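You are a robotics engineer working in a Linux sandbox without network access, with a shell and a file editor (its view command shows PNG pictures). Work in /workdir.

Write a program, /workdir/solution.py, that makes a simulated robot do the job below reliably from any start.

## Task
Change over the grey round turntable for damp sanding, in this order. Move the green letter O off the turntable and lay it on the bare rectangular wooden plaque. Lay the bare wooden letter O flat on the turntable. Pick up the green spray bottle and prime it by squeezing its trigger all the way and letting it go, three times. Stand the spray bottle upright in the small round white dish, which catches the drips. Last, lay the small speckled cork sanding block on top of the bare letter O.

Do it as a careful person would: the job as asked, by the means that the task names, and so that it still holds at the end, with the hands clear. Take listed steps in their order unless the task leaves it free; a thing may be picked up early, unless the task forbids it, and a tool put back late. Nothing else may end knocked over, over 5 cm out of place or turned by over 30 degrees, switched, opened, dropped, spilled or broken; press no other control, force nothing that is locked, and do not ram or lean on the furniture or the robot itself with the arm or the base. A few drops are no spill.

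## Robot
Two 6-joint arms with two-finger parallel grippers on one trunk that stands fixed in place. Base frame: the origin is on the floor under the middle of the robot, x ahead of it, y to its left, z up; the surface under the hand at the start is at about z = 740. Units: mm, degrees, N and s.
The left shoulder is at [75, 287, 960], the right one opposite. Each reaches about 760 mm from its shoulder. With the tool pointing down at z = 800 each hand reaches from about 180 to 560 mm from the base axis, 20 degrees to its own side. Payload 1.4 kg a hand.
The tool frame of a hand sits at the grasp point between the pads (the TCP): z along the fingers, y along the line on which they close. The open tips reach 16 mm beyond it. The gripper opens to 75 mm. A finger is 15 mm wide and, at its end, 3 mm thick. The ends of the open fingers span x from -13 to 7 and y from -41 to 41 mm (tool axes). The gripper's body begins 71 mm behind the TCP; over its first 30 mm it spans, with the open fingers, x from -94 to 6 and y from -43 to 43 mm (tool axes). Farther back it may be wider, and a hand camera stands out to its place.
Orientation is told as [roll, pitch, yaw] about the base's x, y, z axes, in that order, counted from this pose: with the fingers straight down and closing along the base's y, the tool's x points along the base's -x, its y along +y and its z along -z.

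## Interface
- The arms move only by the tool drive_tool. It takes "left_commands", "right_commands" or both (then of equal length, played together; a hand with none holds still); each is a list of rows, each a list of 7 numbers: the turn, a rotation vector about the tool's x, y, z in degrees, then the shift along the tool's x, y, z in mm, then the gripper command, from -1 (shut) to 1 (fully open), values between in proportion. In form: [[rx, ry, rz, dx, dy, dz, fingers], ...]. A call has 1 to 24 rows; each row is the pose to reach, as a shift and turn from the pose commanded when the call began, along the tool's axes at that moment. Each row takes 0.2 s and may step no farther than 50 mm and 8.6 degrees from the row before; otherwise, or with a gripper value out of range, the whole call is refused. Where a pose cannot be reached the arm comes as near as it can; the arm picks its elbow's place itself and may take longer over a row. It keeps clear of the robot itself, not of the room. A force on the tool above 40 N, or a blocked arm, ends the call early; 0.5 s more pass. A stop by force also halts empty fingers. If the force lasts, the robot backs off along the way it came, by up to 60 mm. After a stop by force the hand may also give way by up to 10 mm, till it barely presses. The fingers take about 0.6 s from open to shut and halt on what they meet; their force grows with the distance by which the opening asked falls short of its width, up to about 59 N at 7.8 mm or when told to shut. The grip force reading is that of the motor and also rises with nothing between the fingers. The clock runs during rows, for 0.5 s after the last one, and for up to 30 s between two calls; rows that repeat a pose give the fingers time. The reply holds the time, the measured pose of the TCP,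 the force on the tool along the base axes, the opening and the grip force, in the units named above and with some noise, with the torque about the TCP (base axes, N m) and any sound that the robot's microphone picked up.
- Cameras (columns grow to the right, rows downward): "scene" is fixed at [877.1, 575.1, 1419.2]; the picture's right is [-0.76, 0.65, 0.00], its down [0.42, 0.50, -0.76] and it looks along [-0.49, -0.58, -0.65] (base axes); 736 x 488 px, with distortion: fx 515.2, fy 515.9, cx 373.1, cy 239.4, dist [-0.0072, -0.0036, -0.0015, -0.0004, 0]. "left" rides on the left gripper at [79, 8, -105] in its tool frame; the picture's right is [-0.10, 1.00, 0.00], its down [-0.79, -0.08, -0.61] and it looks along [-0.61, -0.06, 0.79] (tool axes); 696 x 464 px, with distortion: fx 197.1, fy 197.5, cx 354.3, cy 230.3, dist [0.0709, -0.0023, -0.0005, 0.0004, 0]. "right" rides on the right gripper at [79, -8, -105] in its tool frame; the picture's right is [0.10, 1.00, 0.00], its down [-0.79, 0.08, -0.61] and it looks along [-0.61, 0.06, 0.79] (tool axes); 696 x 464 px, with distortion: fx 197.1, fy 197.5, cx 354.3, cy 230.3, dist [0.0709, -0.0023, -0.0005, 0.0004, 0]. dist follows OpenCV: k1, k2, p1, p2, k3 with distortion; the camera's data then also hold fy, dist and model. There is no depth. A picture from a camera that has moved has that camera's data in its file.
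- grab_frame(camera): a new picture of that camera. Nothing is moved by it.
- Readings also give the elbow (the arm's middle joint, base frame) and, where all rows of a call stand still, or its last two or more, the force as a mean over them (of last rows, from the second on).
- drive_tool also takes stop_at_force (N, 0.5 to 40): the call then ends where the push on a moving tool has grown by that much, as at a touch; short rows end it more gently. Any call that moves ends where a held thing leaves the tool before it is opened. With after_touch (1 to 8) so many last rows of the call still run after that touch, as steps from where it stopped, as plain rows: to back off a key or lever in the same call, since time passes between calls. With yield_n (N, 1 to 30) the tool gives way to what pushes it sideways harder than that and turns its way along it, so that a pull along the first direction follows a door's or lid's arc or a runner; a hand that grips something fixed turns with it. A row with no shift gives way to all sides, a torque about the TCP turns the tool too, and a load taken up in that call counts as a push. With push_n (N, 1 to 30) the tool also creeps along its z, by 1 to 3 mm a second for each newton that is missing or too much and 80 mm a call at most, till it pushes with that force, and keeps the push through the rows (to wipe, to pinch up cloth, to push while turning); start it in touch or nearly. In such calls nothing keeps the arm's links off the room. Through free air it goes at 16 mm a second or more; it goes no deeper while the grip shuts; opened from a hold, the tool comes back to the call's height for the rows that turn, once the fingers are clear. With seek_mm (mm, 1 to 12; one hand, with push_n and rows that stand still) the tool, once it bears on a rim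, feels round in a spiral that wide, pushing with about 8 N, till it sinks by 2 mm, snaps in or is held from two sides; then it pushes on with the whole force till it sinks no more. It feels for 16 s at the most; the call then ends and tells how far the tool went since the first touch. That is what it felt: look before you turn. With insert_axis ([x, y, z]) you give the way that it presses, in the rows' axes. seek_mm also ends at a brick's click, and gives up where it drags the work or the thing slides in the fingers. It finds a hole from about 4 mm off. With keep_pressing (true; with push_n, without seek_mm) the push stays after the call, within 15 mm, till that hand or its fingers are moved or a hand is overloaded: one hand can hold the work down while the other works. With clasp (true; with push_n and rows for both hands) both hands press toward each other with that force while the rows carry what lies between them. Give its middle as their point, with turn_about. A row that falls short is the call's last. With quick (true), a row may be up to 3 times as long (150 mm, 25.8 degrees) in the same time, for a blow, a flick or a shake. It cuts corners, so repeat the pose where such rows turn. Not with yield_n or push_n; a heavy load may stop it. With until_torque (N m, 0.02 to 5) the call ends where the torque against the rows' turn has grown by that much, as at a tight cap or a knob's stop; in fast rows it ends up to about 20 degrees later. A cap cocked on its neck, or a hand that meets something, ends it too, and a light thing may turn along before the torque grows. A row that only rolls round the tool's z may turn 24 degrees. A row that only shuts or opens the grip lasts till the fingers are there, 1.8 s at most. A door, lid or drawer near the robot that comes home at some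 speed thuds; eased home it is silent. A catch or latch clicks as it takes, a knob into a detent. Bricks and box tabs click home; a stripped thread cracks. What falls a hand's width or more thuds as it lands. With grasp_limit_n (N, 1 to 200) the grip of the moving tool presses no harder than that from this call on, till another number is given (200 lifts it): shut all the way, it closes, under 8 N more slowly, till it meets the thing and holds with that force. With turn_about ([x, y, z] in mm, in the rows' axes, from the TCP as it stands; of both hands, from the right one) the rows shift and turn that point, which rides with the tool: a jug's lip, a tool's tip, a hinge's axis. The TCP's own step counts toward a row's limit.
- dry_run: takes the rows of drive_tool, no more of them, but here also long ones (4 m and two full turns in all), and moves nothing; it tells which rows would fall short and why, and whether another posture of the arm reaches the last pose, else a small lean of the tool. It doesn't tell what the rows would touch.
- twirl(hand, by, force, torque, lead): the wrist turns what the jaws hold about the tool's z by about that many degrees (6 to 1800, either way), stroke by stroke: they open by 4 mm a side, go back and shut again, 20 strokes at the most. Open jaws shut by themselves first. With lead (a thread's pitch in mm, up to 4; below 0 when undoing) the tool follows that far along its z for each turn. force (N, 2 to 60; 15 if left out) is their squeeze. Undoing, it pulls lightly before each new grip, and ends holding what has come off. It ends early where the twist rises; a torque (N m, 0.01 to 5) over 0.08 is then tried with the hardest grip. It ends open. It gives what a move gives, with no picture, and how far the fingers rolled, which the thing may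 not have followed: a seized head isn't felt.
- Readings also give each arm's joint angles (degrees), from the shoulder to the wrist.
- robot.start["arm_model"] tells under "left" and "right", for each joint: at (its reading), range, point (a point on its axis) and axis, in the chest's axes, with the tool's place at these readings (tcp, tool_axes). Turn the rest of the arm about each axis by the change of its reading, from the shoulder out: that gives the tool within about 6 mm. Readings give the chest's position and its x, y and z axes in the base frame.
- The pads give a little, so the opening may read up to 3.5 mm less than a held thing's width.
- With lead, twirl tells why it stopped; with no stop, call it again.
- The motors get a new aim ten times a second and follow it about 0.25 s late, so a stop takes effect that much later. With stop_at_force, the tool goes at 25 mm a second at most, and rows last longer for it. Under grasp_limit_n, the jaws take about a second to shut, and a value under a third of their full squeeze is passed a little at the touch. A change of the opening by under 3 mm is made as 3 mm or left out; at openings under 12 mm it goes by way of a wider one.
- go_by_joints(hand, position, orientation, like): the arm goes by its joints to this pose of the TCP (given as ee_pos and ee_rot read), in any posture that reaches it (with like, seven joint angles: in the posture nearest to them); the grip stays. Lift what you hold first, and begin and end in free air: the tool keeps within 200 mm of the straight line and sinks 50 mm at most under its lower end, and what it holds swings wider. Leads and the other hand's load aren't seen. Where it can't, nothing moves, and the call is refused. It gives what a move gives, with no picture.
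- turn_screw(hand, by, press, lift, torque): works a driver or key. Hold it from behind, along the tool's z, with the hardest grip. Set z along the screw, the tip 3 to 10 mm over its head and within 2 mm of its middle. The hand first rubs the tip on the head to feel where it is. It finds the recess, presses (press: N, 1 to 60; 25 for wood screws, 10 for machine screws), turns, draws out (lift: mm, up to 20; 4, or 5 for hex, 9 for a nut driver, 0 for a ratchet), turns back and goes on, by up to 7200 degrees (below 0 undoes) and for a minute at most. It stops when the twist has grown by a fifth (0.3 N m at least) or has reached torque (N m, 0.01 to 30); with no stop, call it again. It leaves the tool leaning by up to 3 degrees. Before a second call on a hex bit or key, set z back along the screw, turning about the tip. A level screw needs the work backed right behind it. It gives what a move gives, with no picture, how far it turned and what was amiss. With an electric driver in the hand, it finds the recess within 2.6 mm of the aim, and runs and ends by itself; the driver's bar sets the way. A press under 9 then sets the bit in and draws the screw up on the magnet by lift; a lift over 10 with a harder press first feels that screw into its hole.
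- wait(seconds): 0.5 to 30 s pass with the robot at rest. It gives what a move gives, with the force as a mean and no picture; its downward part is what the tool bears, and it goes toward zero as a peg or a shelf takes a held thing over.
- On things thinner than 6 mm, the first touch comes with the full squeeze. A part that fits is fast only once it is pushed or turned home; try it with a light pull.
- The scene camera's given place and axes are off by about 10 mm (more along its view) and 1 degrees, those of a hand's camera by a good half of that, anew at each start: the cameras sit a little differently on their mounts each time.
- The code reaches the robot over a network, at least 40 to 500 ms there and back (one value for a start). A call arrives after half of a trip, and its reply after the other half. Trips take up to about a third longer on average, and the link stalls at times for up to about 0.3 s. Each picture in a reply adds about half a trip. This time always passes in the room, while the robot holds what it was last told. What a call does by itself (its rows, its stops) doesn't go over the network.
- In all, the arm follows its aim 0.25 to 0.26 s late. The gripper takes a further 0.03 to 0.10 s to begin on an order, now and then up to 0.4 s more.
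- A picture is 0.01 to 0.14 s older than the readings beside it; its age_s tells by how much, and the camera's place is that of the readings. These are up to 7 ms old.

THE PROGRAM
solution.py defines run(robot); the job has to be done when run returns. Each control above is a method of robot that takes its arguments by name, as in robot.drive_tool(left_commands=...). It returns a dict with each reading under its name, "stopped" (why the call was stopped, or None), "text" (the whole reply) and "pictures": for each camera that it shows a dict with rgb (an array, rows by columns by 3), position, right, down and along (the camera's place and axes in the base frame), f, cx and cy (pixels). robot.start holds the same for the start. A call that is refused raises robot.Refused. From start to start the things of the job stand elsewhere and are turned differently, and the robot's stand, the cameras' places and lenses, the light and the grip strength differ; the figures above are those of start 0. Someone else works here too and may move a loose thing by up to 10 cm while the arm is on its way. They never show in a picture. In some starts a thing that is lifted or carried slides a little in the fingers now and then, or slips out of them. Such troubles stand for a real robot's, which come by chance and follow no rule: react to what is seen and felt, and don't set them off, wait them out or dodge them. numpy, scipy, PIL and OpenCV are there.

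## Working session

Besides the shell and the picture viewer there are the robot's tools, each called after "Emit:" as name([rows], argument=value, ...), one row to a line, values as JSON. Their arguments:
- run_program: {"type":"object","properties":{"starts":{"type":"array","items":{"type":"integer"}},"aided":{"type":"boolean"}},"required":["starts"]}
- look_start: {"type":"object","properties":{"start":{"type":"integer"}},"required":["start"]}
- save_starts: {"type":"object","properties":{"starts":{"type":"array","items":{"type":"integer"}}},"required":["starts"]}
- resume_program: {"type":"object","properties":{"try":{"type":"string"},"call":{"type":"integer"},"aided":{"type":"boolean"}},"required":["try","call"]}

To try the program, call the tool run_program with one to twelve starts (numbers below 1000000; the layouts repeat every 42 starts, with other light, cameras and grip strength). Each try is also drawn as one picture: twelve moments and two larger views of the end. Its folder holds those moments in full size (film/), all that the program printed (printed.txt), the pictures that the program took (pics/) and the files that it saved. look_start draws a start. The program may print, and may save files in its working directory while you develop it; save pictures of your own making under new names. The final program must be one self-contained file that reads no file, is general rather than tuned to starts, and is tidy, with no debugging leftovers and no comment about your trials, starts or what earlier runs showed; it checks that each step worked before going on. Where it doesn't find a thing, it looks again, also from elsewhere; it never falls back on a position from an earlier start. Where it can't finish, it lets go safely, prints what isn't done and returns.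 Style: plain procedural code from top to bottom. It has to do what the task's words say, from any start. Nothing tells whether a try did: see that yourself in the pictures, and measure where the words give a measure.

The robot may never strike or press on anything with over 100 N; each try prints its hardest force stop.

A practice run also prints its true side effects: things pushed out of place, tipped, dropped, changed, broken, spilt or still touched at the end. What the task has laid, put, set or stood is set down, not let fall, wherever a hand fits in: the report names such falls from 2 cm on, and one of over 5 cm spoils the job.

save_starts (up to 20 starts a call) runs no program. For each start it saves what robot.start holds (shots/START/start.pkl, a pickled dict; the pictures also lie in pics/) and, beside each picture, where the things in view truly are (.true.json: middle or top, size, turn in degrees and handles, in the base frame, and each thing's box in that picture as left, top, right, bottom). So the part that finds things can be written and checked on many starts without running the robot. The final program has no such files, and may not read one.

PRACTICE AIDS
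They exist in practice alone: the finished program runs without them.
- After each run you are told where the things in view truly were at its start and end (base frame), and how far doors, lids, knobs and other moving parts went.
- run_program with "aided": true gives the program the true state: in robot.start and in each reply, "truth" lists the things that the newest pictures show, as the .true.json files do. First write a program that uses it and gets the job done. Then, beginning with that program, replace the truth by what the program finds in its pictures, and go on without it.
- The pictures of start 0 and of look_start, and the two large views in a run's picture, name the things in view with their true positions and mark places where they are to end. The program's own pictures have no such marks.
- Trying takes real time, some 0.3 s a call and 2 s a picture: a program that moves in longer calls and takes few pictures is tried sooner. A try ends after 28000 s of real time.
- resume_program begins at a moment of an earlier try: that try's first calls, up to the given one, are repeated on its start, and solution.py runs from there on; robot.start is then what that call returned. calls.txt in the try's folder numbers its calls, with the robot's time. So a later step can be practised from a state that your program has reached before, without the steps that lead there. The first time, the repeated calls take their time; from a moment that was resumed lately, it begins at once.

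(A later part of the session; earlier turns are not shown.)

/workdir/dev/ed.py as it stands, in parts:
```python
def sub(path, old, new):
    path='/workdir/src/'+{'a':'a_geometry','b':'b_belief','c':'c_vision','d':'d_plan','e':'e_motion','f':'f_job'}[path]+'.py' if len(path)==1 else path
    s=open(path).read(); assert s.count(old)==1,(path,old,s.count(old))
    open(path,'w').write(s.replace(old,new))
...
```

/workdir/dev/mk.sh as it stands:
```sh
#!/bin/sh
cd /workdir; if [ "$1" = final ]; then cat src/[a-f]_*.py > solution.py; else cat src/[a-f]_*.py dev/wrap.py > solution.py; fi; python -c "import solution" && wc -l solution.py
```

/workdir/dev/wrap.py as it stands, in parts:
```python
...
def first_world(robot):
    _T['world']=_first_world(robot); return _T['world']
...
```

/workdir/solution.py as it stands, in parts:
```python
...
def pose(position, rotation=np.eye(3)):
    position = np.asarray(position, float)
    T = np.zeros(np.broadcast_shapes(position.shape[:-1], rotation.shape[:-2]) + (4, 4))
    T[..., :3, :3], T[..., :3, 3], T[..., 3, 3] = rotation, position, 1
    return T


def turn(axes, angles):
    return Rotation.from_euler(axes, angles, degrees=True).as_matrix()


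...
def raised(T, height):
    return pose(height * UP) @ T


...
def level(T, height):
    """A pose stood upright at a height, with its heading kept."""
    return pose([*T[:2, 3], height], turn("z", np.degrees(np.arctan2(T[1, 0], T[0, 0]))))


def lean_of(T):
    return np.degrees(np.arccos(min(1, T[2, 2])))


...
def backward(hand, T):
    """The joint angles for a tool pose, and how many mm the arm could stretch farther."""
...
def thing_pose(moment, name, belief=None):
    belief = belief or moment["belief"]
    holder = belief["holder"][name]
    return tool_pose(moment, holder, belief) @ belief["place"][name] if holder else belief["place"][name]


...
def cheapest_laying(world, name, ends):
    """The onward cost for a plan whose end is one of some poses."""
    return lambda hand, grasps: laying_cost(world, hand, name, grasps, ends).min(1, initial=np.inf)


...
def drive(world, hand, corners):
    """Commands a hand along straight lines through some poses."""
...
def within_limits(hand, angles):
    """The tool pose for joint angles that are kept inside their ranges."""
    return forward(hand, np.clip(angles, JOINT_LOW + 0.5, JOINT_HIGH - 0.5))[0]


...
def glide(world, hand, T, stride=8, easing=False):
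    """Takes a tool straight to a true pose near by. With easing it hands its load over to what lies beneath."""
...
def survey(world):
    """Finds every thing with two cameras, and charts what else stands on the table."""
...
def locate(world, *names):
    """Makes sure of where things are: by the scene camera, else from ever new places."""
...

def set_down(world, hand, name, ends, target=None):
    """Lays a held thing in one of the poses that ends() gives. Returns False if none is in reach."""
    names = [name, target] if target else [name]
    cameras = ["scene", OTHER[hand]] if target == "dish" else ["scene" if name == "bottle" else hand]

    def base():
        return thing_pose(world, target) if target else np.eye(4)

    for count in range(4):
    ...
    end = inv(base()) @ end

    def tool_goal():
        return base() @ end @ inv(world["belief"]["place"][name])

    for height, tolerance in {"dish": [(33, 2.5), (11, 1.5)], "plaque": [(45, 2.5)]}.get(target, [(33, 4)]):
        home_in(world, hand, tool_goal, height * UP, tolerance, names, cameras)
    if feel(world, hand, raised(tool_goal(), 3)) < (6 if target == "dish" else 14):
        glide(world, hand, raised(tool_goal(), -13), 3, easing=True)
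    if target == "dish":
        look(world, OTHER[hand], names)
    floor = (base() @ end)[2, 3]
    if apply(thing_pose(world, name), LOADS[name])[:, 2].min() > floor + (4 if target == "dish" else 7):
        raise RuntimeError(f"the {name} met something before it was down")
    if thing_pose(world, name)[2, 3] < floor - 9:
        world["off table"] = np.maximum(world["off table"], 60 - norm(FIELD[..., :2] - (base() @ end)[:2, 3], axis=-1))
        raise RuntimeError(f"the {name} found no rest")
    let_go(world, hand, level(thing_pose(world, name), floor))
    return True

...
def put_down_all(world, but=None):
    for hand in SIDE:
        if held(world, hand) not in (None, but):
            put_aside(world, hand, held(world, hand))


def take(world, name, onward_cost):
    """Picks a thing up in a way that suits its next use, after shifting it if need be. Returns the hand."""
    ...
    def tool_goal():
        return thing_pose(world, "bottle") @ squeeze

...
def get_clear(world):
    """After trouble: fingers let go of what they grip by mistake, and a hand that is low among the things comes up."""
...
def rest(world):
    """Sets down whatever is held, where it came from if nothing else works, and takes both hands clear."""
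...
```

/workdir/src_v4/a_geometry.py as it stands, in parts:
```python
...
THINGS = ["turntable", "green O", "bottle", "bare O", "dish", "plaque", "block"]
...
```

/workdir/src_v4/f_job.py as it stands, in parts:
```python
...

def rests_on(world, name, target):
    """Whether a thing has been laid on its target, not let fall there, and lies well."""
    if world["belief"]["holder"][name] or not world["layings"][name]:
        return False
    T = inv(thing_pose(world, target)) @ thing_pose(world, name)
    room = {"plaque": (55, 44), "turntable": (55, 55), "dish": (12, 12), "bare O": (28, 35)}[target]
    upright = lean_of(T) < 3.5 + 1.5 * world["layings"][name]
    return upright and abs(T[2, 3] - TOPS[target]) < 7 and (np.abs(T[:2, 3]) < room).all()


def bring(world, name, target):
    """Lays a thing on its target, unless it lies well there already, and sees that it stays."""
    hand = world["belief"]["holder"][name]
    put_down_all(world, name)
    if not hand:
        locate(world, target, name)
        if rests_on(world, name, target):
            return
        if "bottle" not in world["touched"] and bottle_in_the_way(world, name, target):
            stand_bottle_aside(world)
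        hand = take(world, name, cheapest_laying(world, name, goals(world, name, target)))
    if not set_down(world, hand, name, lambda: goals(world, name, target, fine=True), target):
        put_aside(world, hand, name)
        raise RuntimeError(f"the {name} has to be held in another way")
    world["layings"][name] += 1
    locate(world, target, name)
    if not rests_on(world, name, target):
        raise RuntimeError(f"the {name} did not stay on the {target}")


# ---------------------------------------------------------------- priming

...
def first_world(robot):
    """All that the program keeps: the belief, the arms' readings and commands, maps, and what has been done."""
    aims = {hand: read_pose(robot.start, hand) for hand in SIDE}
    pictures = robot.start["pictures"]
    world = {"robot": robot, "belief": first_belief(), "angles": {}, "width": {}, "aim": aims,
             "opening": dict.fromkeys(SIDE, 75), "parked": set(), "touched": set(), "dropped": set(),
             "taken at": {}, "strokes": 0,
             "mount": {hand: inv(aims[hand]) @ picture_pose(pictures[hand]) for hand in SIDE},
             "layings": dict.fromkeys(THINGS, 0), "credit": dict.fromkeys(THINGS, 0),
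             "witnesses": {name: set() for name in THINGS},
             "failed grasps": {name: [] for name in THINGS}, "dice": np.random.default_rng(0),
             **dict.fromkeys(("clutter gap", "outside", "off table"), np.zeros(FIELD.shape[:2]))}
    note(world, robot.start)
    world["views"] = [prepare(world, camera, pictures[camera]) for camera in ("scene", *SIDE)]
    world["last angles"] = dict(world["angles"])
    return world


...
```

View /tmp/a.png

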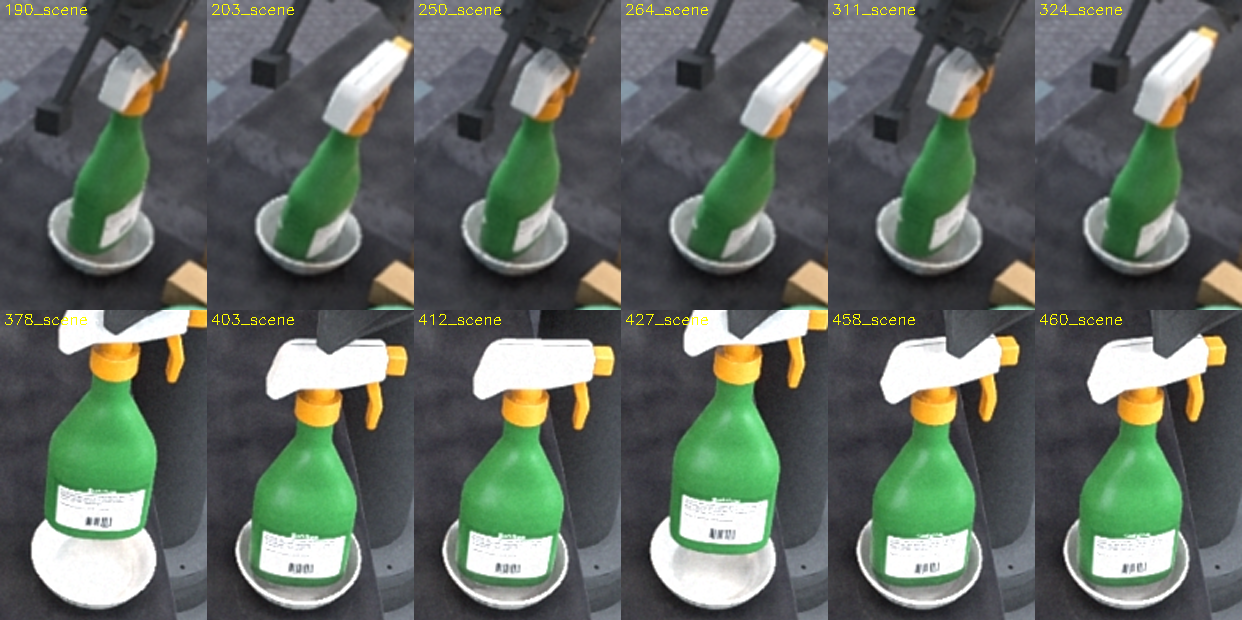

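```bash
cd /workdir; cat src/d_plan.py; cat dev/ed.py
```

```text
# ---------------------------------------------------------------- clearance
# For planning, a hand is a set of balls in its tool frame: x, y, z, radius and the gap it likes.

HAND_BALLS = ([(88, y, -126, 14, 25) for y in (-7, 7)] + [(55, 0, -127, 10, 25), (20, 0, -127, 12, 25)]
              + [(-44, 0, z, 32, 30) for z in (-125, -160, -195)] + [(-78, 0, -118, 20, 25)]
              + [(x, y, -82, 24, 25) for x in (-12, -45, -78) for y in (-27, 27)])
FINGER_BALLS = [(-8, 12, -50, 15, 15), (-40, 12, -52, 15, 15), (-70, 12, -58, 15, 15), (-3, 6, -25, 9, 10),
                (-28, 6, -26, 9, 10), (1, 3, -6, 5, 7), (-15, 3, -4, 5, 7), (2, 2, 11, 4, 6), (-5, 2, 7, 4, 6)]
ARM_BALLS = [(0.6, 40), (1, 48), (1.25, 42), (1.5, 40), (1.75, 40), (2, 42), (2.5, 42), (3, 42), (3.7, 38)]
HOVER = 60
REGRASP = 6
LOADS = {name: cloud(name, 22) for name in THINGS}


def balls(belief, hand, angles, opening):
    """The middles, radii and wanted gaps of the balls that stand for a hand and its arm."""
    T, joints = true_arm(belief, hand, angles)
    fingers = [(x, side * (y + opening / 2), *others) for x, y, *others in FINGER_BALLS for side in (-1, 1)]
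    own = np.array(HAND_BALLS + fingers)
    along, radii = np.array(ARM_BALLS).T
    shares = np.maximum(0, 1 - np.abs(along[:, None] - np.arange(5)))
    return (np.concatenate([apply(T, own[:, :3]), shares @ joints], -2),
            np.r_[own[:, 3], radii], np.r_[own[:, 4], np.full(len(radii), 35)])


def obstacles(world, *ignored):
    belief = world["belief"]
    return [("stand", np.eye(4))] + [(name, T) for name, T in belief["place"].items()
                                     if name not in ignored and not belief["holder"][name]]


def other_arm(world, hand):
    other = OTHER[hand]
    load = [(name, thing_pose(world, name)) for name in THINGS if name == held(world, other)]
    return arm_solids(world["belief"], other, world["angles"][other], world["width"][other]) + load


def clutter_gap(world, points):
    """How far points are from what else stands on the table, taken as the taller the farther out it is."""
    top = TABLE + 36 + 190 * ramp(charted(world["outside"], points), 240, 560)
    return corner_distance(charted(world["clutter gap"], points), points[..., 2] - top)


def arm_gaps(world, hand, angles, opening, solids):
    """For each ball its gap to known things, table and own arm, its gap to other things, and the gap it likes."""
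    points, radii, wanted = balls(world["belief"], hand, angles, opening)
    known = np.minimum(distance(solids, points, 85), points[..., 2] - TABLE)
    count = len(HAND_BALLS)
    shoulder, upper_arm = np.array([60, 300 * SIDE[hand], 900]), points[..., -len(ARM_BALLS), None, :]
    for own in (shoulder, shoulder + 60 * UP, (shoulder + 2 * upper_arm) / 3, upper_arm):
        known[..., :count] = np.minimum(known[..., :count], norm(points[..., :count, :] - own, axis=-1) - 45)
    return known - radii, clutter_gap(world, points) - radii, wanted


def posture_cost(world, hand, poses, opening, solids, way=HOVER * UP):
    """What it costs in reach and clearance to bring a tool to each pose from a way off; inf if it can't."""
    flat = poses.reshape(-1, 4, 4)
    way = np.broadcast_to(way, poses.shape[:-2] + (3,)).reshape(-1, 3)
    cost = np.zeros(len(flat))
    for share in (0, 1):
        live = np.flatnonzero(np.isfinite(cost))
        angles, margin = readings_for(world["belief"], hand, pose(share * way[live]) @ flat[live])
        strain = 6 * ramp(margin, 22, 2) ** 2 + 16 * ramp(margin, 10, 2) + 5 * ramp(angles[:, 0], 50, 90) ** 2
        cost[live] = np.maximum(cost[live], np.where(margin > 2, strain, np.inf))
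        live, angles = live[margin > 2], angles[margin > 2]
        for part_of in np.array_split(np.arange(len(live)), 1 + len(live) // 3000):
            known, other, wanted = arm_gaps(world, hand, angles[part_of], opening, solids)
            tight = 10 * ramp(known, wanted, 2) ** 2 + 30 * ramp(known, 0.5 * wanted, 0) ** 2 * (wanted > 20)
            tight = np.where(known > 1.5, tight, np.inf).max(-1, initial=0)
            tight += 12 * (ramp(other, 0.6 * wanted, -6) ** 2).max(-1, initial=0)
            cost[live[part_of]] += tight * (1 - 0.6 * share)
    return cost.reshape(poses.shape[:-2])


def holding_cost(world, hand, poses, grasps, *conditions):
    """The posture cost of each grasp of a thing in each of some poses, reckoned a few grasps at a time."""
    batches = np.array_split(grasps, 1 + len(grasps) * len(poses) // 30000)
    return np.concatenate([posture_cost(world, hand, poses @ batch[:, None], *conditions) for batch in batches])


def resting_cost(world, name, poses, solids, wanted):
    """What it costs in clearance to lower a thing to each pose."""
    points = apply(poses, LOADS[name])
    known = np.min([distance(solids, points + height * UP, wanted).min(-1) for height in (2, 25, 50)], 0)
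    other = clutter_gap(world, points).min(-1)
    return np.where(known > 2, 12 * ramp(known, wanted, 0) ** 2, np.inf) + 14 * ramp(other, 0.6 * wanted, -8) ** 2


# ---------------------------------------------------------------- grasps and goals

def pinch(point, heading, tilt, depth):
    """The tool pose that sinks the pads to a depth round a point of a top face, and their length there."""
    T = pointing([0, 0, 0], heading, tilt)
    pad = apply(T, PAD)
    sunk = pad[:, 2] < pad[:, 2].min() + depth
    forwards = np.array([np.cos(np.radians(heading)), np.sin(np.radians(heading)), 0])
    span = pad[sunk] @ forwards
    return pose(point - forwards * (span.min() + span.max()) / 2 - (pad[:, 2].min() + depth) * UP) @ T, np.ptp(span)


PAD = np.array([(x, 0, z + 1) for z in np.arange(-45, 14.5) for x in (6, np.interp(z, *np.array(FINGER).T[:2]))])
TILTS = (-15, 0, 15, 27, 36, 42, 47, 52, 56, 60, 64)


def letter_grasps():
    """Across the wall of an O, with one finger in its hole.

    At a straight wall the hand may lean back from the O to reach farther. In a bend, fingers that
    come in flat are apt to twist it.
    """
    holds = (21, 0, 0), (15, 0, 1.5), (18, 11, 5), (15, 21, 9)
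    for end, heading, tilt, (depth, lean, cost) in product((0, 180), (90, 270), TILTS, holds):
        half = pose([0, 0, 0], turn("z", end))
        T, length = pinch([0, 0, depth / 2], heading, tilt, depth)
        cost += 1.5 * ramp(abs(tilt - 20), 20, 45)
        for y in (-16, -8, 0, 8, 16):
            if length < 60 - 2 * abs(y):
                yield half @ pose([37, y, 31 - depth / 2], turn("y", lean)) @ T, cost + (y / 16) ** 2
        for angle in range(18, 180, 18):
            if length < 26 and not lean:
                in_bend = half @ pose([0, 21, 0], turn("z", angle)) @ pose([37, 0, 31 - depth / 2])
                yield in_bend @ T, cost + 12 + 13 * ramp(tilt, 27, 56)


def block_grasps():
    """Across the block's width, best near its middle."""
    for x, heading, tilt, (depth, cost) in product((-25, -12, 0, 12, 25), (0, 180), TILTS, ((20, 0), (14, 1.5))):
        yield pinch([x, 0, 30], heading, tilt, depth)[0], (x / 18) ** 2 + cost + ramp(abs(tilt - 20), 20, 45)


def bottle_grasps():
    """Across the head, which leaves the trigger and the collar free for the other hand."""
    for x, heading, tilt in product((-14, -2, 10), (0, 180), range(-10, 76, 5)):
        yield pinch([x, 0, 223], heading, tilt, 25)[0], ((x + 2) / 10) ** 2 + 2 * ramp(abs(tilt - 30), 15, 45)


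def gather(grasps):
    return tuple(np.array(column) for column in zip(*grasps))


GRASPS = {"green O": gather(letter_grasps()), "bare O": gather(letter_grasps()), "block": gather(block_grasps()),
          "bottle": gather(bottle_grasps())}
WIDTHS = {"green O": 36, "bare O": 36, "block": 62, "bottle": 26}
OPENINGS = {"green O": 64, "bare O": 64, "block": 75, "bottle": 70}


def squared(grasps):
    """What grasps become when the closing pads have turned the thing's upright sides flat against them."""
    closing = grasps[..., :3, 1]
    righting = Rotation.from_rotvec(np.cross(closing, unit(closing * [1, 1, 0])))
    return pose(grasps[..., :3, 3], righting.as_matrix() @ grasps[..., :3, :3])


def goals(world, name, target, fine=False):
    """The poses in which a thing may end on its target, with what each costs. Far away, few are in reach."""
    base = world["belief"]["place"][target]
    step = 5 if fine or np.hypot(base[0, 3] - 60, abs(base[1, 3]) - 300) > 690 else 10
    if target == "plaque":
        along, across = np.arange(-36, 37, 12 * step / 10), np.arange(-39, 40, 3)
    else:
        along = across = {"turntable": [-30, -15, 0, 15, 30], "bare O": [-10, 0, 10], "dish": [0]}[target]
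    x, y, heading = np.meshgrid(along, across, np.arange(0, 360, step), indexing="ij")
    rotations = turn("z", heading.ravel()).reshape(x.shape + (3, 3))
    poses = base @ pose(np.stack([x, y, 0 * x + TOPS[target]], -1), rotations)
    crooked = {"plaque": 7, "bare O": 1}.get(target, 0) * ramp(np.abs(heading % 180 - 90), 0, 45)
    cost = (x ** 2 + y ** 2) / {"plaque": 100, "turntable": 200}.get(target, 40) + crooked
    solids = obstacles(world, name, target, *CARRIERS.get(target, ()))
    cost = cost + [resting_cost(world, name, row, solids, 10) for row in poses]
    keep = np.isfinite(cost) & (np.argsort(np.argsort(cost, 1), 1) < 3) & (cost < cost.min() + 25)
    return poses[keep], cost[keep] - cost.min()


def free_spots(world, name):
    """Poses near the job's things at which a thing can be put down for a while, with their costs."""
    step, margin, headings = (6, 200, np.arange(0, 360, 30)) if name == "bottle" else (7, 60, np.arange(0, 180, 22.5))
    firm = (world["outside"] < margin) & (world["off table"] < -25)
    places = FIELD[::step, ::step][firm[::step, ::step]] + TABLE * UP
    here = thing_pose(world, name)[None, :3, 3] * [1, 1, 0]
    places = np.vstack([places, here + ground(world["belief"], name, here) * UP])
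    poses = pose(places[:, None], turn("z", headings))
    cost = resting_cost(world, name, poses, obstacles(world, name), 30) + 6 * ramp(poses[..., 0, 3], 260, 200)
    if name == "green O" and places[-1, 2] > TABLE + 40:
        cost[-1] = 0
    return poses[cost < 6], cost[cost < 6]


def spots_out_of_the_way(world):
    """Free spots for the bottle, which cost the more the nearer they are to the arms' ways to the other things."""
    poses, cost = free_spots(world, "bottle")
    ways = np.array([(1 - share) * np.array([60, 300 * side]) + share * thing_pose(world, name)[:2, 3]
                     for side in SIDE.values() for name in ("turntable", "plaque", "bare O")
                     for share in (0.5, 0.65, 0.8, 1)])
    cost = cost + 20 * ramp(norm(poses[:, None, :2, 3] - ways, axis=-1).min(1), 230, 60)
    cost = cost + 5 * ramp(norm(poses[:, :2, 3] - thing_pose(world, "dish")[:2, 3], axis=1), 180, 100)
    cheapest = np.argsort(cost)[:400]
    return poses[cheapest], cost[cheapest]


def laying_cost(world, hand, name, grasps, ends):
    """What it costs to lay a thing down in each of some poses, for each grasp."""
    return holding_cost(world, hand, ends[0], grasps, OPENINGS[name] - 10, obstacles(world, name)) + ends[1]


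def cheapest_laying(world, name, ends):
    """The onward cost for a plan whose end is one of some poses."""
    return lambda hand, grasps: laying_cost(world, hand, name, grasps, ends).min(1, initial=np.inf)


def plan(world, name, onward_cost):
    """The cheapest way to take a thing for its next use, at once or by way of a free spot.

    onward_cost(hand, grasps) tells what that use costs. Returns the whole cost, the hand, its grasp
    and the spot to go to first, if any.
    """
    now, solids, opening = world["belief"]["place"][name], obstacles(world, name), OPENINGS[name]
    grasps, grasp_cost = GRASPS[name]
    holds = squared(grasps)
    distrust = sum(8 * ramp(np.max(apart(grasps, failed), 0), 25, 0) for failed in world["failed grasps"][name])
    taking = {hand: grasp_cost + distrust + posture_cost(world, hand, now @ grasps, opening, solids) for hand in SIDE}
    options = [(np.inf, None, None, None)]
    for hand in SIDE:
        able = np.flatnonzero(taking[hand] < taking[hand].min() + 40)
        if len(able):
            total = taking[hand][able] + onward_cost(hand, holds[able])
            options.append((total.min(), hand, grasps[able[total.argmin()]], None))
    spots, spot_cost = free_spots(world, name)
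    if min(option[0] for option in options) > REGRASP + 4 and len(spots):
        onwards = np.full(len(spots), np.inf)
        for hand in SIDE:
            using = grasp_cost + onward_cost(hand, holds)
            able = np.argsort(using)[:60]
            total = holding_cost(world, hand, spots, grasps[able], opening, solids).T + using[able]
            onwards = np.minimum(onwards, total.min(1))
        useful = np.argsort(onwards + spot_cost)[:150]
        for hand in SIDE:
            able = np.argsort(taking[hand])[:200]
            total = holding_cost(world, hand, spots[useful], holds[able], opening, solids).T + taking[hand][able]
            total += (onwards + spot_cost)[useful, None] + REGRASP
            spot, grasp = np.unravel_index(total.argmin(), total.shape)
            options.append((total.min(), hand, grasps[able[grasp]], spots[useful[spot]]))
    return min(options, key=lambda option: option[0])


def bottle_in_the_way(world, name, target):
    """Whether it is the bottle that makes a thing hard to bring to its target."""
    def cost(case):
        return plan(case, name, cheapest_laying(case, name, goals(case, name, target)))[0]

    usual = cost(world)
    return usual > 19 and usual > cost({**world, "belief": without(world["belief"], "bottle")}) + 8


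# The squeezing hand comes from the side, with one finger before the trigger and one behind the collar.
SQUEEZES = np.array([pointing([-15.5, 0, height], heading, tilt, roll) @ pose([0, 0, 4]) for heading in (90, -90)
                     for height, tilt, roll in ((150, 90, 0), (152.5, 96, 0), (155, 102, 0), (163, 60, 180),
                                                (164, 70, 180), (165, 80, 180), (166, 90, 180))])
OPEN_HAND = np.concatenate([apply(T, cloud(shape, 8)) for shape, T in
                            finger_solids(np.eye(4), 75) + finger_solids(np.eye(4), 48) + [("palm", np.eye(4))]])
RUN_IN = 70


def priming_options(world, holder, grasps):
    """For each grasp of the bottle: the least cost of priming, the bottle's pose and the other hand's squeeze."""
    solids = obstacles(world, "bottle")
    places = FIELD[::12, ::12][world["outside"][::12, ::12] < 300]
    places = places[(np.abs(places[:, 0] - 420) < 200) & (np.abs(places[:, 1]) < 330)]
    places = (places[:, None] + np.outer(TABLE + np.array([55, 95, 135]), UP)).reshape(-1, 3)
    poses = pose(places[:, None], turn("z", np.arange(0, 360, 15))).reshape(-1, 4, 4)
    load, middle = apply(poses, LOADS["bottle"]), poses[:, :3, 3]
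    below = middle * [1, 1, 0] + (TABLE + 10) * UP
    cost = (12 * ramp(np.minimum(distance(solids, load), clutter_gap(world, load)).min(1), 40, 10) ** 2
            + 3 * ramp(np.minimum(distance(solids, below, 100), clutter_gap(world, below)), 100, 0)
            + (middle[:, 2] - TABLE) / 25 + np.maximum(charted(world["outside"], middle), 0) / 40 + poses[:, 0, 0] - 1)
    poses, cost = poses[cost < 14], cost[cost < 14]
    tools = poses[:, None] @ SQUEEZES
    cost = cost[:, None] + posture_cost(world, OTHER[holder], tools, 75, solids, -RUN_IN * tools[..., :3, 2])
    keep = np.argsort(cost.min(1))[:500]
    poses, cost = poses[keep], cost[keep]
    holding = holding_cost(world, holder, poses, grasps, WIDTHS["bottle"], solids, 10 * UP)
    gaps = np.array([distance(finger_solids(grasp, WIDTHS["bottle"]) + [("palm", grasp), ("camera", grasp)],
                              apply(SQUEEZES, OPEN_HAND), 30).min(1) for grasp in grasps])
    total = cost + holding[..., None] + np.where(gaps > 4, 12 * ramp(gaps, 25, 0) ** 2, np.inf)[:, None]
    place, squeeze = np.unravel_index(total.reshape(len(grasps), -1).argmin(1), cost.shape)
    return total.min((1, 2)), poses[place], SQUEEZES[squeeze]
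def sub(path, old, new):
    path='/workdir/src/'+{'a':'a_geometry','b':'b_belief','c':'c_vision','d':'d_plan','e':'e_motion','f':'f_job'}[path]+'.py' if len(path)==1 else path
    s=open(path).read(); assert s.count(old)==1,(path,old,s.count(old))
    open(path,'w').write(s.replace(old,new))
def between(path, first, last, new):
    """replace from the start of `first` up to (not including) `last`"""
    path='/workdir/src/'+{'a':'a_geometry','b':'b_belief','c':'c_vision','d':'d_plan','e':'e_motion','f':'f_job'}[path]+'.py' if len(path)==1 else path
    s=open(path).read(); assert s.count(first)==1,(first,s.count(first)); i=s.index(first); j=s.index(last,i+1) if last else len(s)
    open(path,'w').write(s[:i]+new+s[j:])
```

```bash
cd /workdir; python - <<'E'
import sys; sys.path.insert(0,'dev')
from ed import *
sub('f','''def set_down(world, hand, name, ends, target=None):''','''def seat_bottle(world, hand):
    """Twists the bottle to and fro while it bears on the dish, so that its foot slides off the dish's wall."""
    hold = world["belief"]["place"]["bottle"]
    twists = pose([0, 0, 0], turn("z", [7, -7, 7, -7, 0]))
    drive(world, hand, within_limits(hand, backward(hand, world["aim"][hand] @ hold @ twists @ inv(hold))[0]))


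def set_down(world, hand, name, ends, target=None):''')
sub('f','''        glide(world, hand, raised(tool_goal(), -13), 3, easing=True)
    if target == "dish":
''','''        glide(world, hand, raised(tool_goal(), -13), 3, easing=True)
    if target == "dish":
        seat_bottle(world, hand)
''')
E
cat > dev/exp_seat.py <<'E'

# ======== experiment: stand the bottle off-centre on purpose, with and without seating
_X={'off':(0,0),'seat':True}
_goals=goals
def goals(world,name,target,fine=False):
    p,c=_goals(world,name,target,fine)
    return (p@pose([*_X['off'],0]),c) if target=='dish' else (p,c)
_seat=seat_bottle
def seat_bottle(world,hand):
    if _X['seat']: _seat(world,hand)
def _report(tag):
    things=_T['truth']['things'] if isinstance(_T['truth'],dict) else _T['truth']
    d={t['name']:t for t in things}; b,s=d['water mister'],d['mixing dish']
    w=_T['world']; T=thing_pose(w,'bottle'); R=level(T,0)[:3,:3]
    rel=(np.array(b['centre'])-s['centre'])@R
    print(tag,'tilt',b.get('tilt'),'est %.1f'%lean_of(T),'rel',rel-[-8.7,0,107.5],'dish',s['centre'][:2],s.get('yaw',s.get('turn')),'t',_T['time'])
def _run(robot):
    world=first_world(robot); survey(world)
    for off in _OFFS:
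      for seat in _SEATS:
        _X.update(off=off,seat=seat)
        try:
            locate(world,'dish','bottle')
            hand=take(world,'bottle',cheapest_laying(world,'bottle',goals(world,'bottle','dish')))
            set_down(world,hand,'bottle',lambda:goals(world,'bottle','dish',fine=True),'dish')
            locate(world,'dish','bottle'); _report('%s %s'%(off,seat))
        except RuntimeError as e:
            print(off,seat,'trouble',e)
            try: get_clear(world); put_down_all(world)
            except RuntimeError as e: print('again',e)
    rest(world)
_OFFS=[(0,5),(0,-5),(4,0),(-3,3)]; _SEATS=(False,True)
E
cat src/[a-f]_*.py dev/wrap.py dev/exp_seat.py > solution.py; python -c "import solution"; python -c "
import json;d=json.load(open('shots/0/pics/000_scene.true.json')) if __import__('os').path.exists('shots/0/pics/000_scene.true.json') else None
print([t for t in (d['things'] if isinstance(d,dict) else d) if t['name'] in ('water mister','mixing dish')])"
```

```text
[{'name': 'water mister', 'centre': [524.0, 80.0, 852.0], 'size': [99.0, 52.0, 225.0], 'yaw': 149.0, 'tilt': 0, 'foot_top_z': [740.0, 965.0], 'box': [307, 188, 375, 305]}, {'name': 'mixing dish', 'centre': [591.0, 282.0, 754.0], 'size': [104.0, 101.0, 28.0], 'yaw': -137.0, 'tilt': 0, 'foot_top_z': [740.0, 768.0], 'box': [360, 355, 432, 419]}]
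```

Emit:
run_program(starts=[1044,1037,1023,1041], aided=true)

```text
start 1044: the program ran to its end; ended at 733 s after 566 calls; force stops 0; side effects: none; picture: runs/039_start1044/film.png
truly, at the start (base frame, mm): ring letter middle [299.0, -587.0, 813.0], turned -38.0 degrees; bare plaque middle [510.0, -560.0, 749.0], turned -90.0 degrees; bare oh letter middle [98.0, -514.0, 755.0], turned 173.0 degrees; banding wheel top top [310.0, -590.0, 798.0], turned 180.0 degrees; water mister middle [390.0, -383.0, 852.0], turned 128.0 degrees; small spray bottle trigger middle [409.0, -407.0, 920.0], turned to -0.0 degrees (shut 0.0, open 20.0); mixing dish middle [603.0, -374.0, 754.0], turned -4.0 degrees; sanding block middle [268.0, -229.0, 755.0], turned -153.0 degrees; banding wheel head middle [310.0, -590.0, 792.0], turned to -0.0 degrees (shut 0.0, open 360.0); banding wheel middle [310.0, -590.0, 762.0], turned -180.0 degrees
truly, at the end (base frame, mm): ring letter middle [299.0, -587.0, 813.0], turned -38.0 degrees; bare plaque middle [510.0, -560.0, 749.0], turned -90.0 degrees; bare oh letter middle [98.0, -514.0, 755.0], turned 173.0 degrees; banding wheel top top [310.0, -590.0, 798.0], turned 180.0 degrees; water mister middle [641.0, -387.0, 862.0], turned 162.0 degrees; small spray bottle trigger middle [669.0, -394.0, 930.0], turned to -0.0 degrees (shut 0.0, open 20.0); mixing dish middle [634.0, -388.0, 754.0], turned -7.0 degrees; sanding block middle [268.0, -229.0, 755.0], turned -153.0 degrees; banding wheel head middle [310.0, -590.0, 792.0], turned to -0.0 degrees (shut 0.0, open 360.0)
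truly, parts that move: small spray bottle trigger turns from 0 (shut) to 20 (open) degrees: -0 at the start, -0 to -0 on the way, -0 at the end; banding wheel head turns from 0 (shut) to 360 (open) degrees: -0 at the start, -0 to -0 on the way, -0 at the end; glue gun trigger turns from 0 (shut) to 22 (open) degrees: -0 at the start, -0 to -0 on the way, -0 at the end
(0, 5) False tilt 6 est 5.1 rel [ 3.4 -9.4 -0.5] dish [604.0, -375.0] -4.0 t 137.4
(0, 5) True tilt 3 est 2.9 rel [3.5 3.6 0.5] dish [614.0, -378.0] -2.0 t 218.0
(0, -5) False tilt 5 est 4.6 rel [ 2.6  7.2 -0.5] dish [612.0, -378.0] -1.0 t 291.3
(0, -5) True tilt 2 est 2.5 rel [4.2 0.2 0.5] dish [621.0, -379.0] -4.0 t 391.0
(4, 0) False tilt 1 est 1.3 rel [ 1.1 -0.2 -0.5] dish [617.0, -377.0] -5.0 t 457.0
(4, 0) True tilt 3 est 3.5 rel [5.1 0.5 0.5] dish [628.0, -378.0] -6.0 t 539.9
(-3, 3) False tilt 3 est 3.1 rel [0.2 6.6 0.5] dish [627.0, -378.0] -5.0 t 615.8
(-3, 3) True tilt 3 est 2.3 rel [ 2.4 -3.3  0.5] dish [634.0, -388.0] -7.0 t 729.9

start 1037: the program ran to its end; ended at 759 s after 531 calls; force stops 0; side effects: none; picture: runs/039_start1037/film.png
truly, at the start (base frame, mm): ring letter middle [605.0, -146.0, 813.0], turned 21.0 degrees; bare plaque middle [725.0, -47.0, 749.0], turned -61.0 degrees; bare oh letter middle [280.0, -83.0, 755.0], turned 29.0 degrees; water mister middle [586.0, 71.0, 852.0], turned -37.0 degrees; small spray bottle trigger middle [562.0, 89.0, 920.0], turned to -0.0 degrees (shut 0.0, open 20.0); mixing dish middle [554.0, 258.0, 754.0], turned 109.0 degrees; sanding block middle [422.0, -16.0, 755.0], turned -153.0 degrees; jar lid middle [319.0, -624.0, 819.0], turned 160.0 degrees; stencilled tee letter middle [222.0, -365.0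, 755.0], turned -135.0 degrees; mosaic letter middle [135.0, -457.0, 755.0], turned -135.0 degrees; sage paint jar middle [319.0, -624.0, 782.0], turned 160.0 degrees; tub lid middle [81.0, -632.0, 789.0], turned 171.0 degrees; grey paintbrush middle [457.0, -532.0, 746.0], turned -57.0 degrees; filler tub middle [81.0, -632.0, 765.0], turned 171.0 degrees; crumpled glove middle [423.0, -648.0, 746.0]; black paintbrush middle [262.0, -789.0, 829.0], turned -174.0 degrees
truly, at the end (base frame, mm): ring letter middle [605.0, -146.0, 813.0], turned 21.0 degrees; bare plaque middle [725.0, -47.0, 749.0], turned -61.0 degrees; bare oh letter middle [280.0, -83.0, 755.0], turned 29.0 degrees; water mister middle [592.0, 258.0, 861.0], turned -4.0 degrees; small spray bottle trigger middle [561.0, 262.0, 929.0], turned to -0.0 degrees (shut 0.0, open 20.0); mixing dish middle [600.0, 255.0, 754.0], turned 107.0 degrees; sanding block middle [422.0, -16.0, 755.0], turned -153.0 degrees; jar lid middle [319.0, -624.0, 819.0], turned 160.0 degrees; sage paint jar middle [319.0, -624.0, 782.0], turned 160.0 degrees; mosaic letter middle [135.0, -457.0, 755.0], turned -135.0 degrees; stencilled tee letter middle [222.0, -365.0, 755.0], turned -135.0 degrees; tub lid middle [81.0, -632.0, 789.0], turned 171.0 degrees; filler tub middle [81.0, -632.0, 765.0], turned 171.0 degrees; black paintbrush middle [262.0, -789.0, 829.0], turned -174.0 degrees; grey paintbrush middle [457.0, -532.0, 746.0], turned -57.0 degrees; jar lid middle [113.0, -775.0, 805.0], turned -142.0 degrees
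truly, parts that move: small spray bottle trigger turns from 0 (shut) to 20 (open) degrees: -0 at the start, -0 to -0 on the way, -0 at the end; banding wheel head turns from 0 (shut) to 360 (open) degrees: -0 at the start, -0 to -0 on the way, -0 at the end
(0, 5) False tilt 6 est 6.8 rel [-2.4 -8.6 -0.5] dish [557.0, 258.0] 109.0 t 138.5
(0, 5) True tilt 5 est 4.9 rel [-4.  -6.6 -0.5] dish [575.0, 264.0] 105.0 t 259.4
(0, -5) False tilt 1 est 1.4 rel [-0.4 -0.3  0.5] dish [575.0, 264.0] 106.0 t 324.0
(0, -5) True tilt 7 est 7.4 rel [-1.  11.2 -0.5] dish [581.0, 256.0] 104.0 t 409.1
(4, 0) False tilt 3 est 2.8 rel [1.5 4.6 0.5] dish [583.0, 256.0] 104.0 t 491.0
(4, 0) True tilt 2 est 2.3 rel [-0.2  3.  -0.5] dish [596.0, 254.0] 105.0 t 578.5
(-3, 3) False tilt 1 est 0.9 rel [0.6 1.8 0.5] dish [595.0, 254.0] 105.0 t 656.5
(-3, 3) True tilt 1 est 0.5 rel [ 0.5  2.5 -0.5] dish [600.0, 255.0] 107.0 t 742.9

start 1023: the program ran to its end; ended at 774 s after 546 calls; force stops 0; side effects: none; picture: runs/039_start1023/film.png
truly, at the start (base frame, mm): ring letter middle [549.0, -184.0, 813.0], turned -163.0 degrees; bare plaque middle [675.0, -66.0, 749.0], turned 121.0 degrees; bare oh letter middle [238.0, -168.0, 755.0], turned 38.0 degrees; banding wheel top top [566.0, -198.0, 798.0], turned -135.0 degrees; water mister middle [416.0, -90.0, 852.0], turned 84.0 degrees; small spray bottle trigger middle [413.0, -121.0, 920.0], turned to -0.0 degrees (shut 0.0, open 20.0); mixing dish middle [610.0, 287.0, 754.0], turned 172.0 degrees; sanding block middle [321.0, 75.0, 755.0], turned -133.0 degrees; banding wheel head middle [566.0, -198.0, 792.0], turned to -0.0 degrees (shut 0.0, open 360.0); stencilled tee letter middle [187.0, -400.0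, 755.0], turned -135.0 degrees; banding wheel middle [566.0, -198.0, 762.0], turned -135.0 degrees; mosaic letter middle [100.0, -492.0, 755.0], turned -135.0 degrees; grey paintbrush middle [421.0, -567.0, 746.0], turned -57.0 degrees
truly, at the end (base frame, mm): ring letter middle [549.0, -184.0, 813.0], turned -163.0 degrees; bare plaque middle [675.0, -66.0, 749.0], turned 121.0 degrees; bare oh letter middle [238.0, -168.0, 755.0], turned 38.0 degrees; banding wheel top top [566.0, -198.0, 798.0], turned -135.0 degrees; water mister middle [639.0, 287.0, 861.0], turned 159.0 degrees; small spray bottle trigger middle [668.0, 274.0, 928.0], turned to -0.0 degrees (shut 0.0, open 20.0); mixing dish middle [630.0, 292.0, 754.0], turned 177.0 degrees; sanding block middle [321.0, 75.0, 755.0], turned -133.0 degrees; jar lid middle [284.0, -659.0, 819.0], turned 160.0 degrees; stencilled tee letter middle [187.0, -400.0, 755.0], turned -135.0 degrees; sage paint jar middle [284.0, -659.0, 782.0], turned 160.0 degrees; mosaic letter middle [100.0, -492.0, 755.0], turned -135.0 degrees; grey paintbrush middle [421.0, -567.0, 746.0], turned -57.0 degrees; tub lid middle [46.0, -667.0, 789.0], turned 171.0 degrees; crumpled glove middle [387.0, -684.0, 746.0]; filler tub middle [46.0, -667.0, 765.0], turned 171.0 degrees
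truly, parts that move: small spray bottle trigger turns from 0 (shut) to 20 (open) degrees: -0 at the start, -0 to -0 on the way, -0 at the end; banding wheel head turns from 0 (shut) to 360 (open) degrees: -0 at the start, -0 to -0 on the way, -0 at the end; glue gun trigger turns from 0 (shut) to 22 (open) degrees: -0 at the start, -0 to -0 on the way, -0 at the end
(0, 5) False tilt 5 est 5.7 rel [-1.8 -7.9 -0.5] dish [611.0, 286.0] 172.0 t 154.4
(0, 5) True tilt 2 est 3.1 rel [-2.1  3.3 -0.5] dish [617.0, 287.0] 171.0 t 248.5
(0, -5) False trouble the bottle slipped out of the left hand
(0, -5) True tilt 2 est 2.0 rel [-2.1  3.2 -0.5] dish [624.0, 289.0] 171.0 t 366.7
(4, 0) False tilt 2 est 1.9 rel [-0.7  3.1 -0.5] dish [620.0, 291.0] 171.0 t 460.8
(4, 0) True tilt 4 est 3.4 rel [-0.2  6.1 -0.5] dish [623.0, 296.0] 175.0 t 558.9
(-3, 3) False tilt 2 est 2.7 rel [-0.4 -1.6 -0.5] dish [623.0, 295.0] 175.0 t 653.3
(-3, 3) True tilt 2 est 1.5 rel [-1.5  1.1 -0.5] dish [630.0, 292.0] 177.0 t 758.7

start 1041: the program ran to its end; ended at 685 s after 450 calls; force stops 0; side effects: none; picture: runs/039_start1041/film.png
truly, at the start (base frame, mm): ring letter middle [538.0, 332.0, 813.0], turned 43.0 degrees; bare plaque middle [510.0, 501.0, 749.0], turned -7.0 degrees; bare oh letter middle [368.0, 83.0, 755.0], turned 11.0 degrees; banding wheel top top [540.0, 310.0, 798.0], turned -90.0 degrees; water mister middle [202.0, 466.0, 852.0], turned 1.0 degrees; small spray bottle trigger middle [171.0, 465.0, 920.0], turned to -0.0 degrees (shut 0.0, open 20.0); mixing dish middle [286.0, 662.0, 754.0], turned 137.0 degrees; sanding block middle [328.0, 283.0, 755.0], turned -162.0 degrees; mosaic letter middle [418.0, -227.0, 755.0], turned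 -90.0 degrees; tub lid middle [504.0, -389.0, 789.0], turned -144.0 degrees; stencilled serif letter middle [313.0, -393.0, 755.0], turned -90.0 degrees; filler tub middle [504.0, -389.0, 765.0], turned -144.0 degrees; filler crumb middle [269.0, -348.0, 741.0], turned -90.0 degrees; stencilled tee letter middle [415.0, -101.0, 755.0], turned -90.0 degrees; daisy letter middle [438.0, -526.0, 758.0], turned -90.0 degrees; jar lid middle [667.0, -216.0, 819.0], turned -155.0 degrees
truly, at the end (base frame, mm): ring letter middle [538.0, 332.0, 813.0], turned 43.0 degrees; bare plaque middle [510.0, 501.0, 749.0], turned -7.0 degrees; bare oh letter middle [368.0, 83.0, 755.0], turned 11.0 degrees; banding wheel top top [540.0, 310.0, 798.0], turned -90.0 degrees; water mister middle [300.0, 680.0, 861.0], turned 41.0 degrees; small spray bottle trigger middle [279.0, 654.0, 927.0], turned to -0.0 degrees (shut 0.0, open 20.0); mixing dish middle [302.0, 695.0, 754.0], turned 134.0 degrees; sanding block middle [328.0, 283.0, 755.0], turned -162.0 degrees; stencilled serif letter middle [313.0, -393.0, 755.0], turned -90.0 degrees; daisy letter middle [438.0, -526.0, 758.0], turned -90.0 degrees; tub lid middle [504.0, -389.0, 789.0], turned -144.0 degrees; filler tub middle [504.0, -389.0, 765.0], turned -144.0 degrees; flowered mug middle [511.0, -695.0, 791.0], turned -154.0 degrees; bare aitch letter middle [490.0, 635.0, 755.0], turned -93.0 degrees; mosaic letter middle [418.0, -227.0, 755.0], turned -90.0 degrees; banding wheel head middle [540.0, 310.0, 792.0], turned to -0.0 degrees (shut 0.0, open 360.0)
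truly, parts that move: small spray bottle trigger turns from 0 (shut) to 20 (open) degrees: -0 at the start, -0 to -0 on the way, -0 at the end; banding wheel head turns from 0 (shut) to 360 (open) degrees: -0 at the start, -0 to -0 on the way, -0 at the end; glue gun trigger turns from 0 (shut) to 22 (open) degrees: -0 at the start, -0 to -0 on the way, -0 at the end
(0, 5) False tilt 8 est 7.9 rel [ -0.  -12.5  -0.5] dish [287.0, 663.0] 137.0 t 251.0
(0, 5) True tilt 2 est 2.5 rel [-2.5 -1.6 -0.5] dish [293.0, 671.0] 136.0 t 318.3
(0, -5) False tilt 4 est 4.6 rel [-1.7  6.2 -0.5] dish [292.0, 669.0] 137.0 t 372.4
(0, -5) True tilt 5 est 4.8 rel [-3.4 -8.1 -0.5] dish [295.0, 677.0] 134.0 t 429.4
(4, 0) False tilt 1 est 0.7 rel [-1.2 -3.   0.5] dish [294.0, 676.0] 135.0 t 486.4
(4, 0) True tilt 3 est 3.4 rel [-2.3 -6.3 -0.5] dish [300.0, 686.0] 134.0 t 542.7
(-3, 3) False tilt 7 est 6.8 rel [ -1.7 -12.2  -0.5] dish [299.0, 686.0] 134.0 t 613.0
(-3, 3) True tilt 6 est 6.1 rel [ -2.4 -10.3  -0.5] dish [302.0, 695.0] 134.0 t 680.8
```

```bash
cd /workdir; cp src_v4/f_job.py src/f_job.py; python - <<'E'
import sys; sys.path.insert(0,'dev')
from ed import *
sub('f','''def rests_on(world, name, target):
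    """Whether a thing has been laid on its target, not let fall there, and lies well."""''','''def rests_on(world, name, target):
    """Whether a thing has been laid on its target, not let fall there, and lies well.

    The lean allowed grows a little with many tries, and so that a thing once passed is left alone.
    """''')
sub('f','''    upright = lean_of(T) < 3.5 + 1.5 * world["layings"][name]
''','''    upright = lean_of(T) < max(5, 2 + 1.5 * world["layings"][name]) + 2.5 * (name in world["passed"])
''')
sub('f','''    if not rests_on(world, name, target):
        raise RuntimeError(f"the {name} did not stay on the {target}")
''','''    if not rests_on(world, name, target):
        world["aim off"][name] += 25 * thing_pose(world, name)[:3, 2] * [1, 1, 0]  # it leans away from what it rides on
        raise RuntimeError(f"the {name} does not rest well on the {target}")
    world["passed"].add(name)
''')
sub('f','''             "taken at": {}, "strokes": 0,
''','''             "passed": set(), "taken at": {}, "strokes": 0, "aim off": {name: np.zeros(3) for name in THINGS},
''')
sub('d','''    base = world["belief"]["place"][target]
    step = 5''','''    base = pose(world["aim off"][name]) @ world["belief"]["place"][target]
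    step = 5''')
E
awk 'length>120' src/*.py; grep -B3 -h "slipped" runs/03[4-9]*/log.txt | grep -e " drive" -e go_by -e '!!' | grep -v '!! \(pick\|set_down\)' | sed -e 's/  */ /g' | cut -c1-200 | tail -50
```

```text
159 370.0 drive l 2 [488.6 196.6 954.5] w 23.9 f 55.8 [-0.1 -0.1 1.9] 
160 372.9 drive l 10 [ 489.7 197.5 1011.2] w 17.9 f 0.0 [ 0. 0.2 -3.2] 
160 372.9 !! lift RuntimeError('the bottle slipped out of the left hand')
158 383.9 drive l 2 [483.2 175.3 954.5] w 23.9 f 55.8 [-3.5 1.1 -0.6] 
160 386.7 go_by l 0 [ 497.8 170.7 1004.3] w 0.0 f 42.7 [1.3 0.1 1.3] stopped (left hand): the held thing left the tool; the commanded pose 
160 386.7 !! lift RuntimeError('the bottle slipped out of the left hand')
173 412.4 drive l 2 [487.7 173.3 952.5] w 23.9 f 56.5 [-4.3 2.2 1.3] 
180 421.4 go_by l 0 [ 496. 169.6 1022.2] w 0.0 f 41.8 [-0.7 0.4 1.9] stopped (left hand): the held thing left the tool; the commanded pose 
180 421.4 !! lift RuntimeError('the bottle slipped out of the left hand')
195 445.3 drive r 24 [ 486.4 -316.9 1038.1] w 75.1 f 0.1 [ 2.4 -0.9 -0.8] 
196 450.0 drive r 19 [ 242.5 -503.2 1053. ] w 75.1 f 0.1 [ 1.9 0.6 -0.4] 
197 451.3 !! travel RuntimeError('the bottle slipped out of the left hand')
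 44 102.5 drive r 2 [ 646.1 -109.1 826. ] w 36.4 f 54.9 [-3.3 -2. 1.2] 
 45 106.0 drive r 10 [ 648.2 -105.9 882.7] w 0.0 f 26.6 [-0.4 0.8 -1.4] stopped in row 10 (right hand): the held thing left the tool; the comm 
 45 106.0 !! lift RuntimeError('the green O slipped out of the right hand')
 62 141.8 drive l 2 [543.7 227.2 950.2] w 23.8 f 54.9 [-0.8 0.8 0.3] 
 63 144.4 drive l 10 [549.7 227. 992. ] w 0.0 f 42.2 [ 0.1 0.6 -0.5] stopped in row 6 (left hand): the held thing left the tool; the comman 
 63 144.4 !! lift RuntimeError('the bottle slipped out of the left hand')
126 181.4 drive l 2 [ 515.6 -192.9 837. ] w 35.4 f 56.7 [-1.9 0.8 0.5] 
127 184.0 drive l 10 [ 522.2 -196.9 904. ] w 0.0 f 43.5 [ 1.1 -0.9 -1.8] stopped in row 10 (left hand): the held thing left the tool; the comma 
127 184.0 !! lift RuntimeError('the green O slipped out of the left hand')
183 276.5 drive l 2 [632.4 269.2 958.6] w 23.8 f 56.7 [-2.7 1.1 0. ] 
184 279.7 drive l 10 [ 647.6 270.2 1023.2] w 0.0 f 43.2 [-0.2 -0.3 -0.3] stopped in row 10 (left hand): the held thing left the tool; the comma 
184 279.7 !! lift RuntimeError('the bottle slipped out of the left hand')
```

```bash
cd /workdir; dev/mk.sh
```

```text
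1931 solution.py
```

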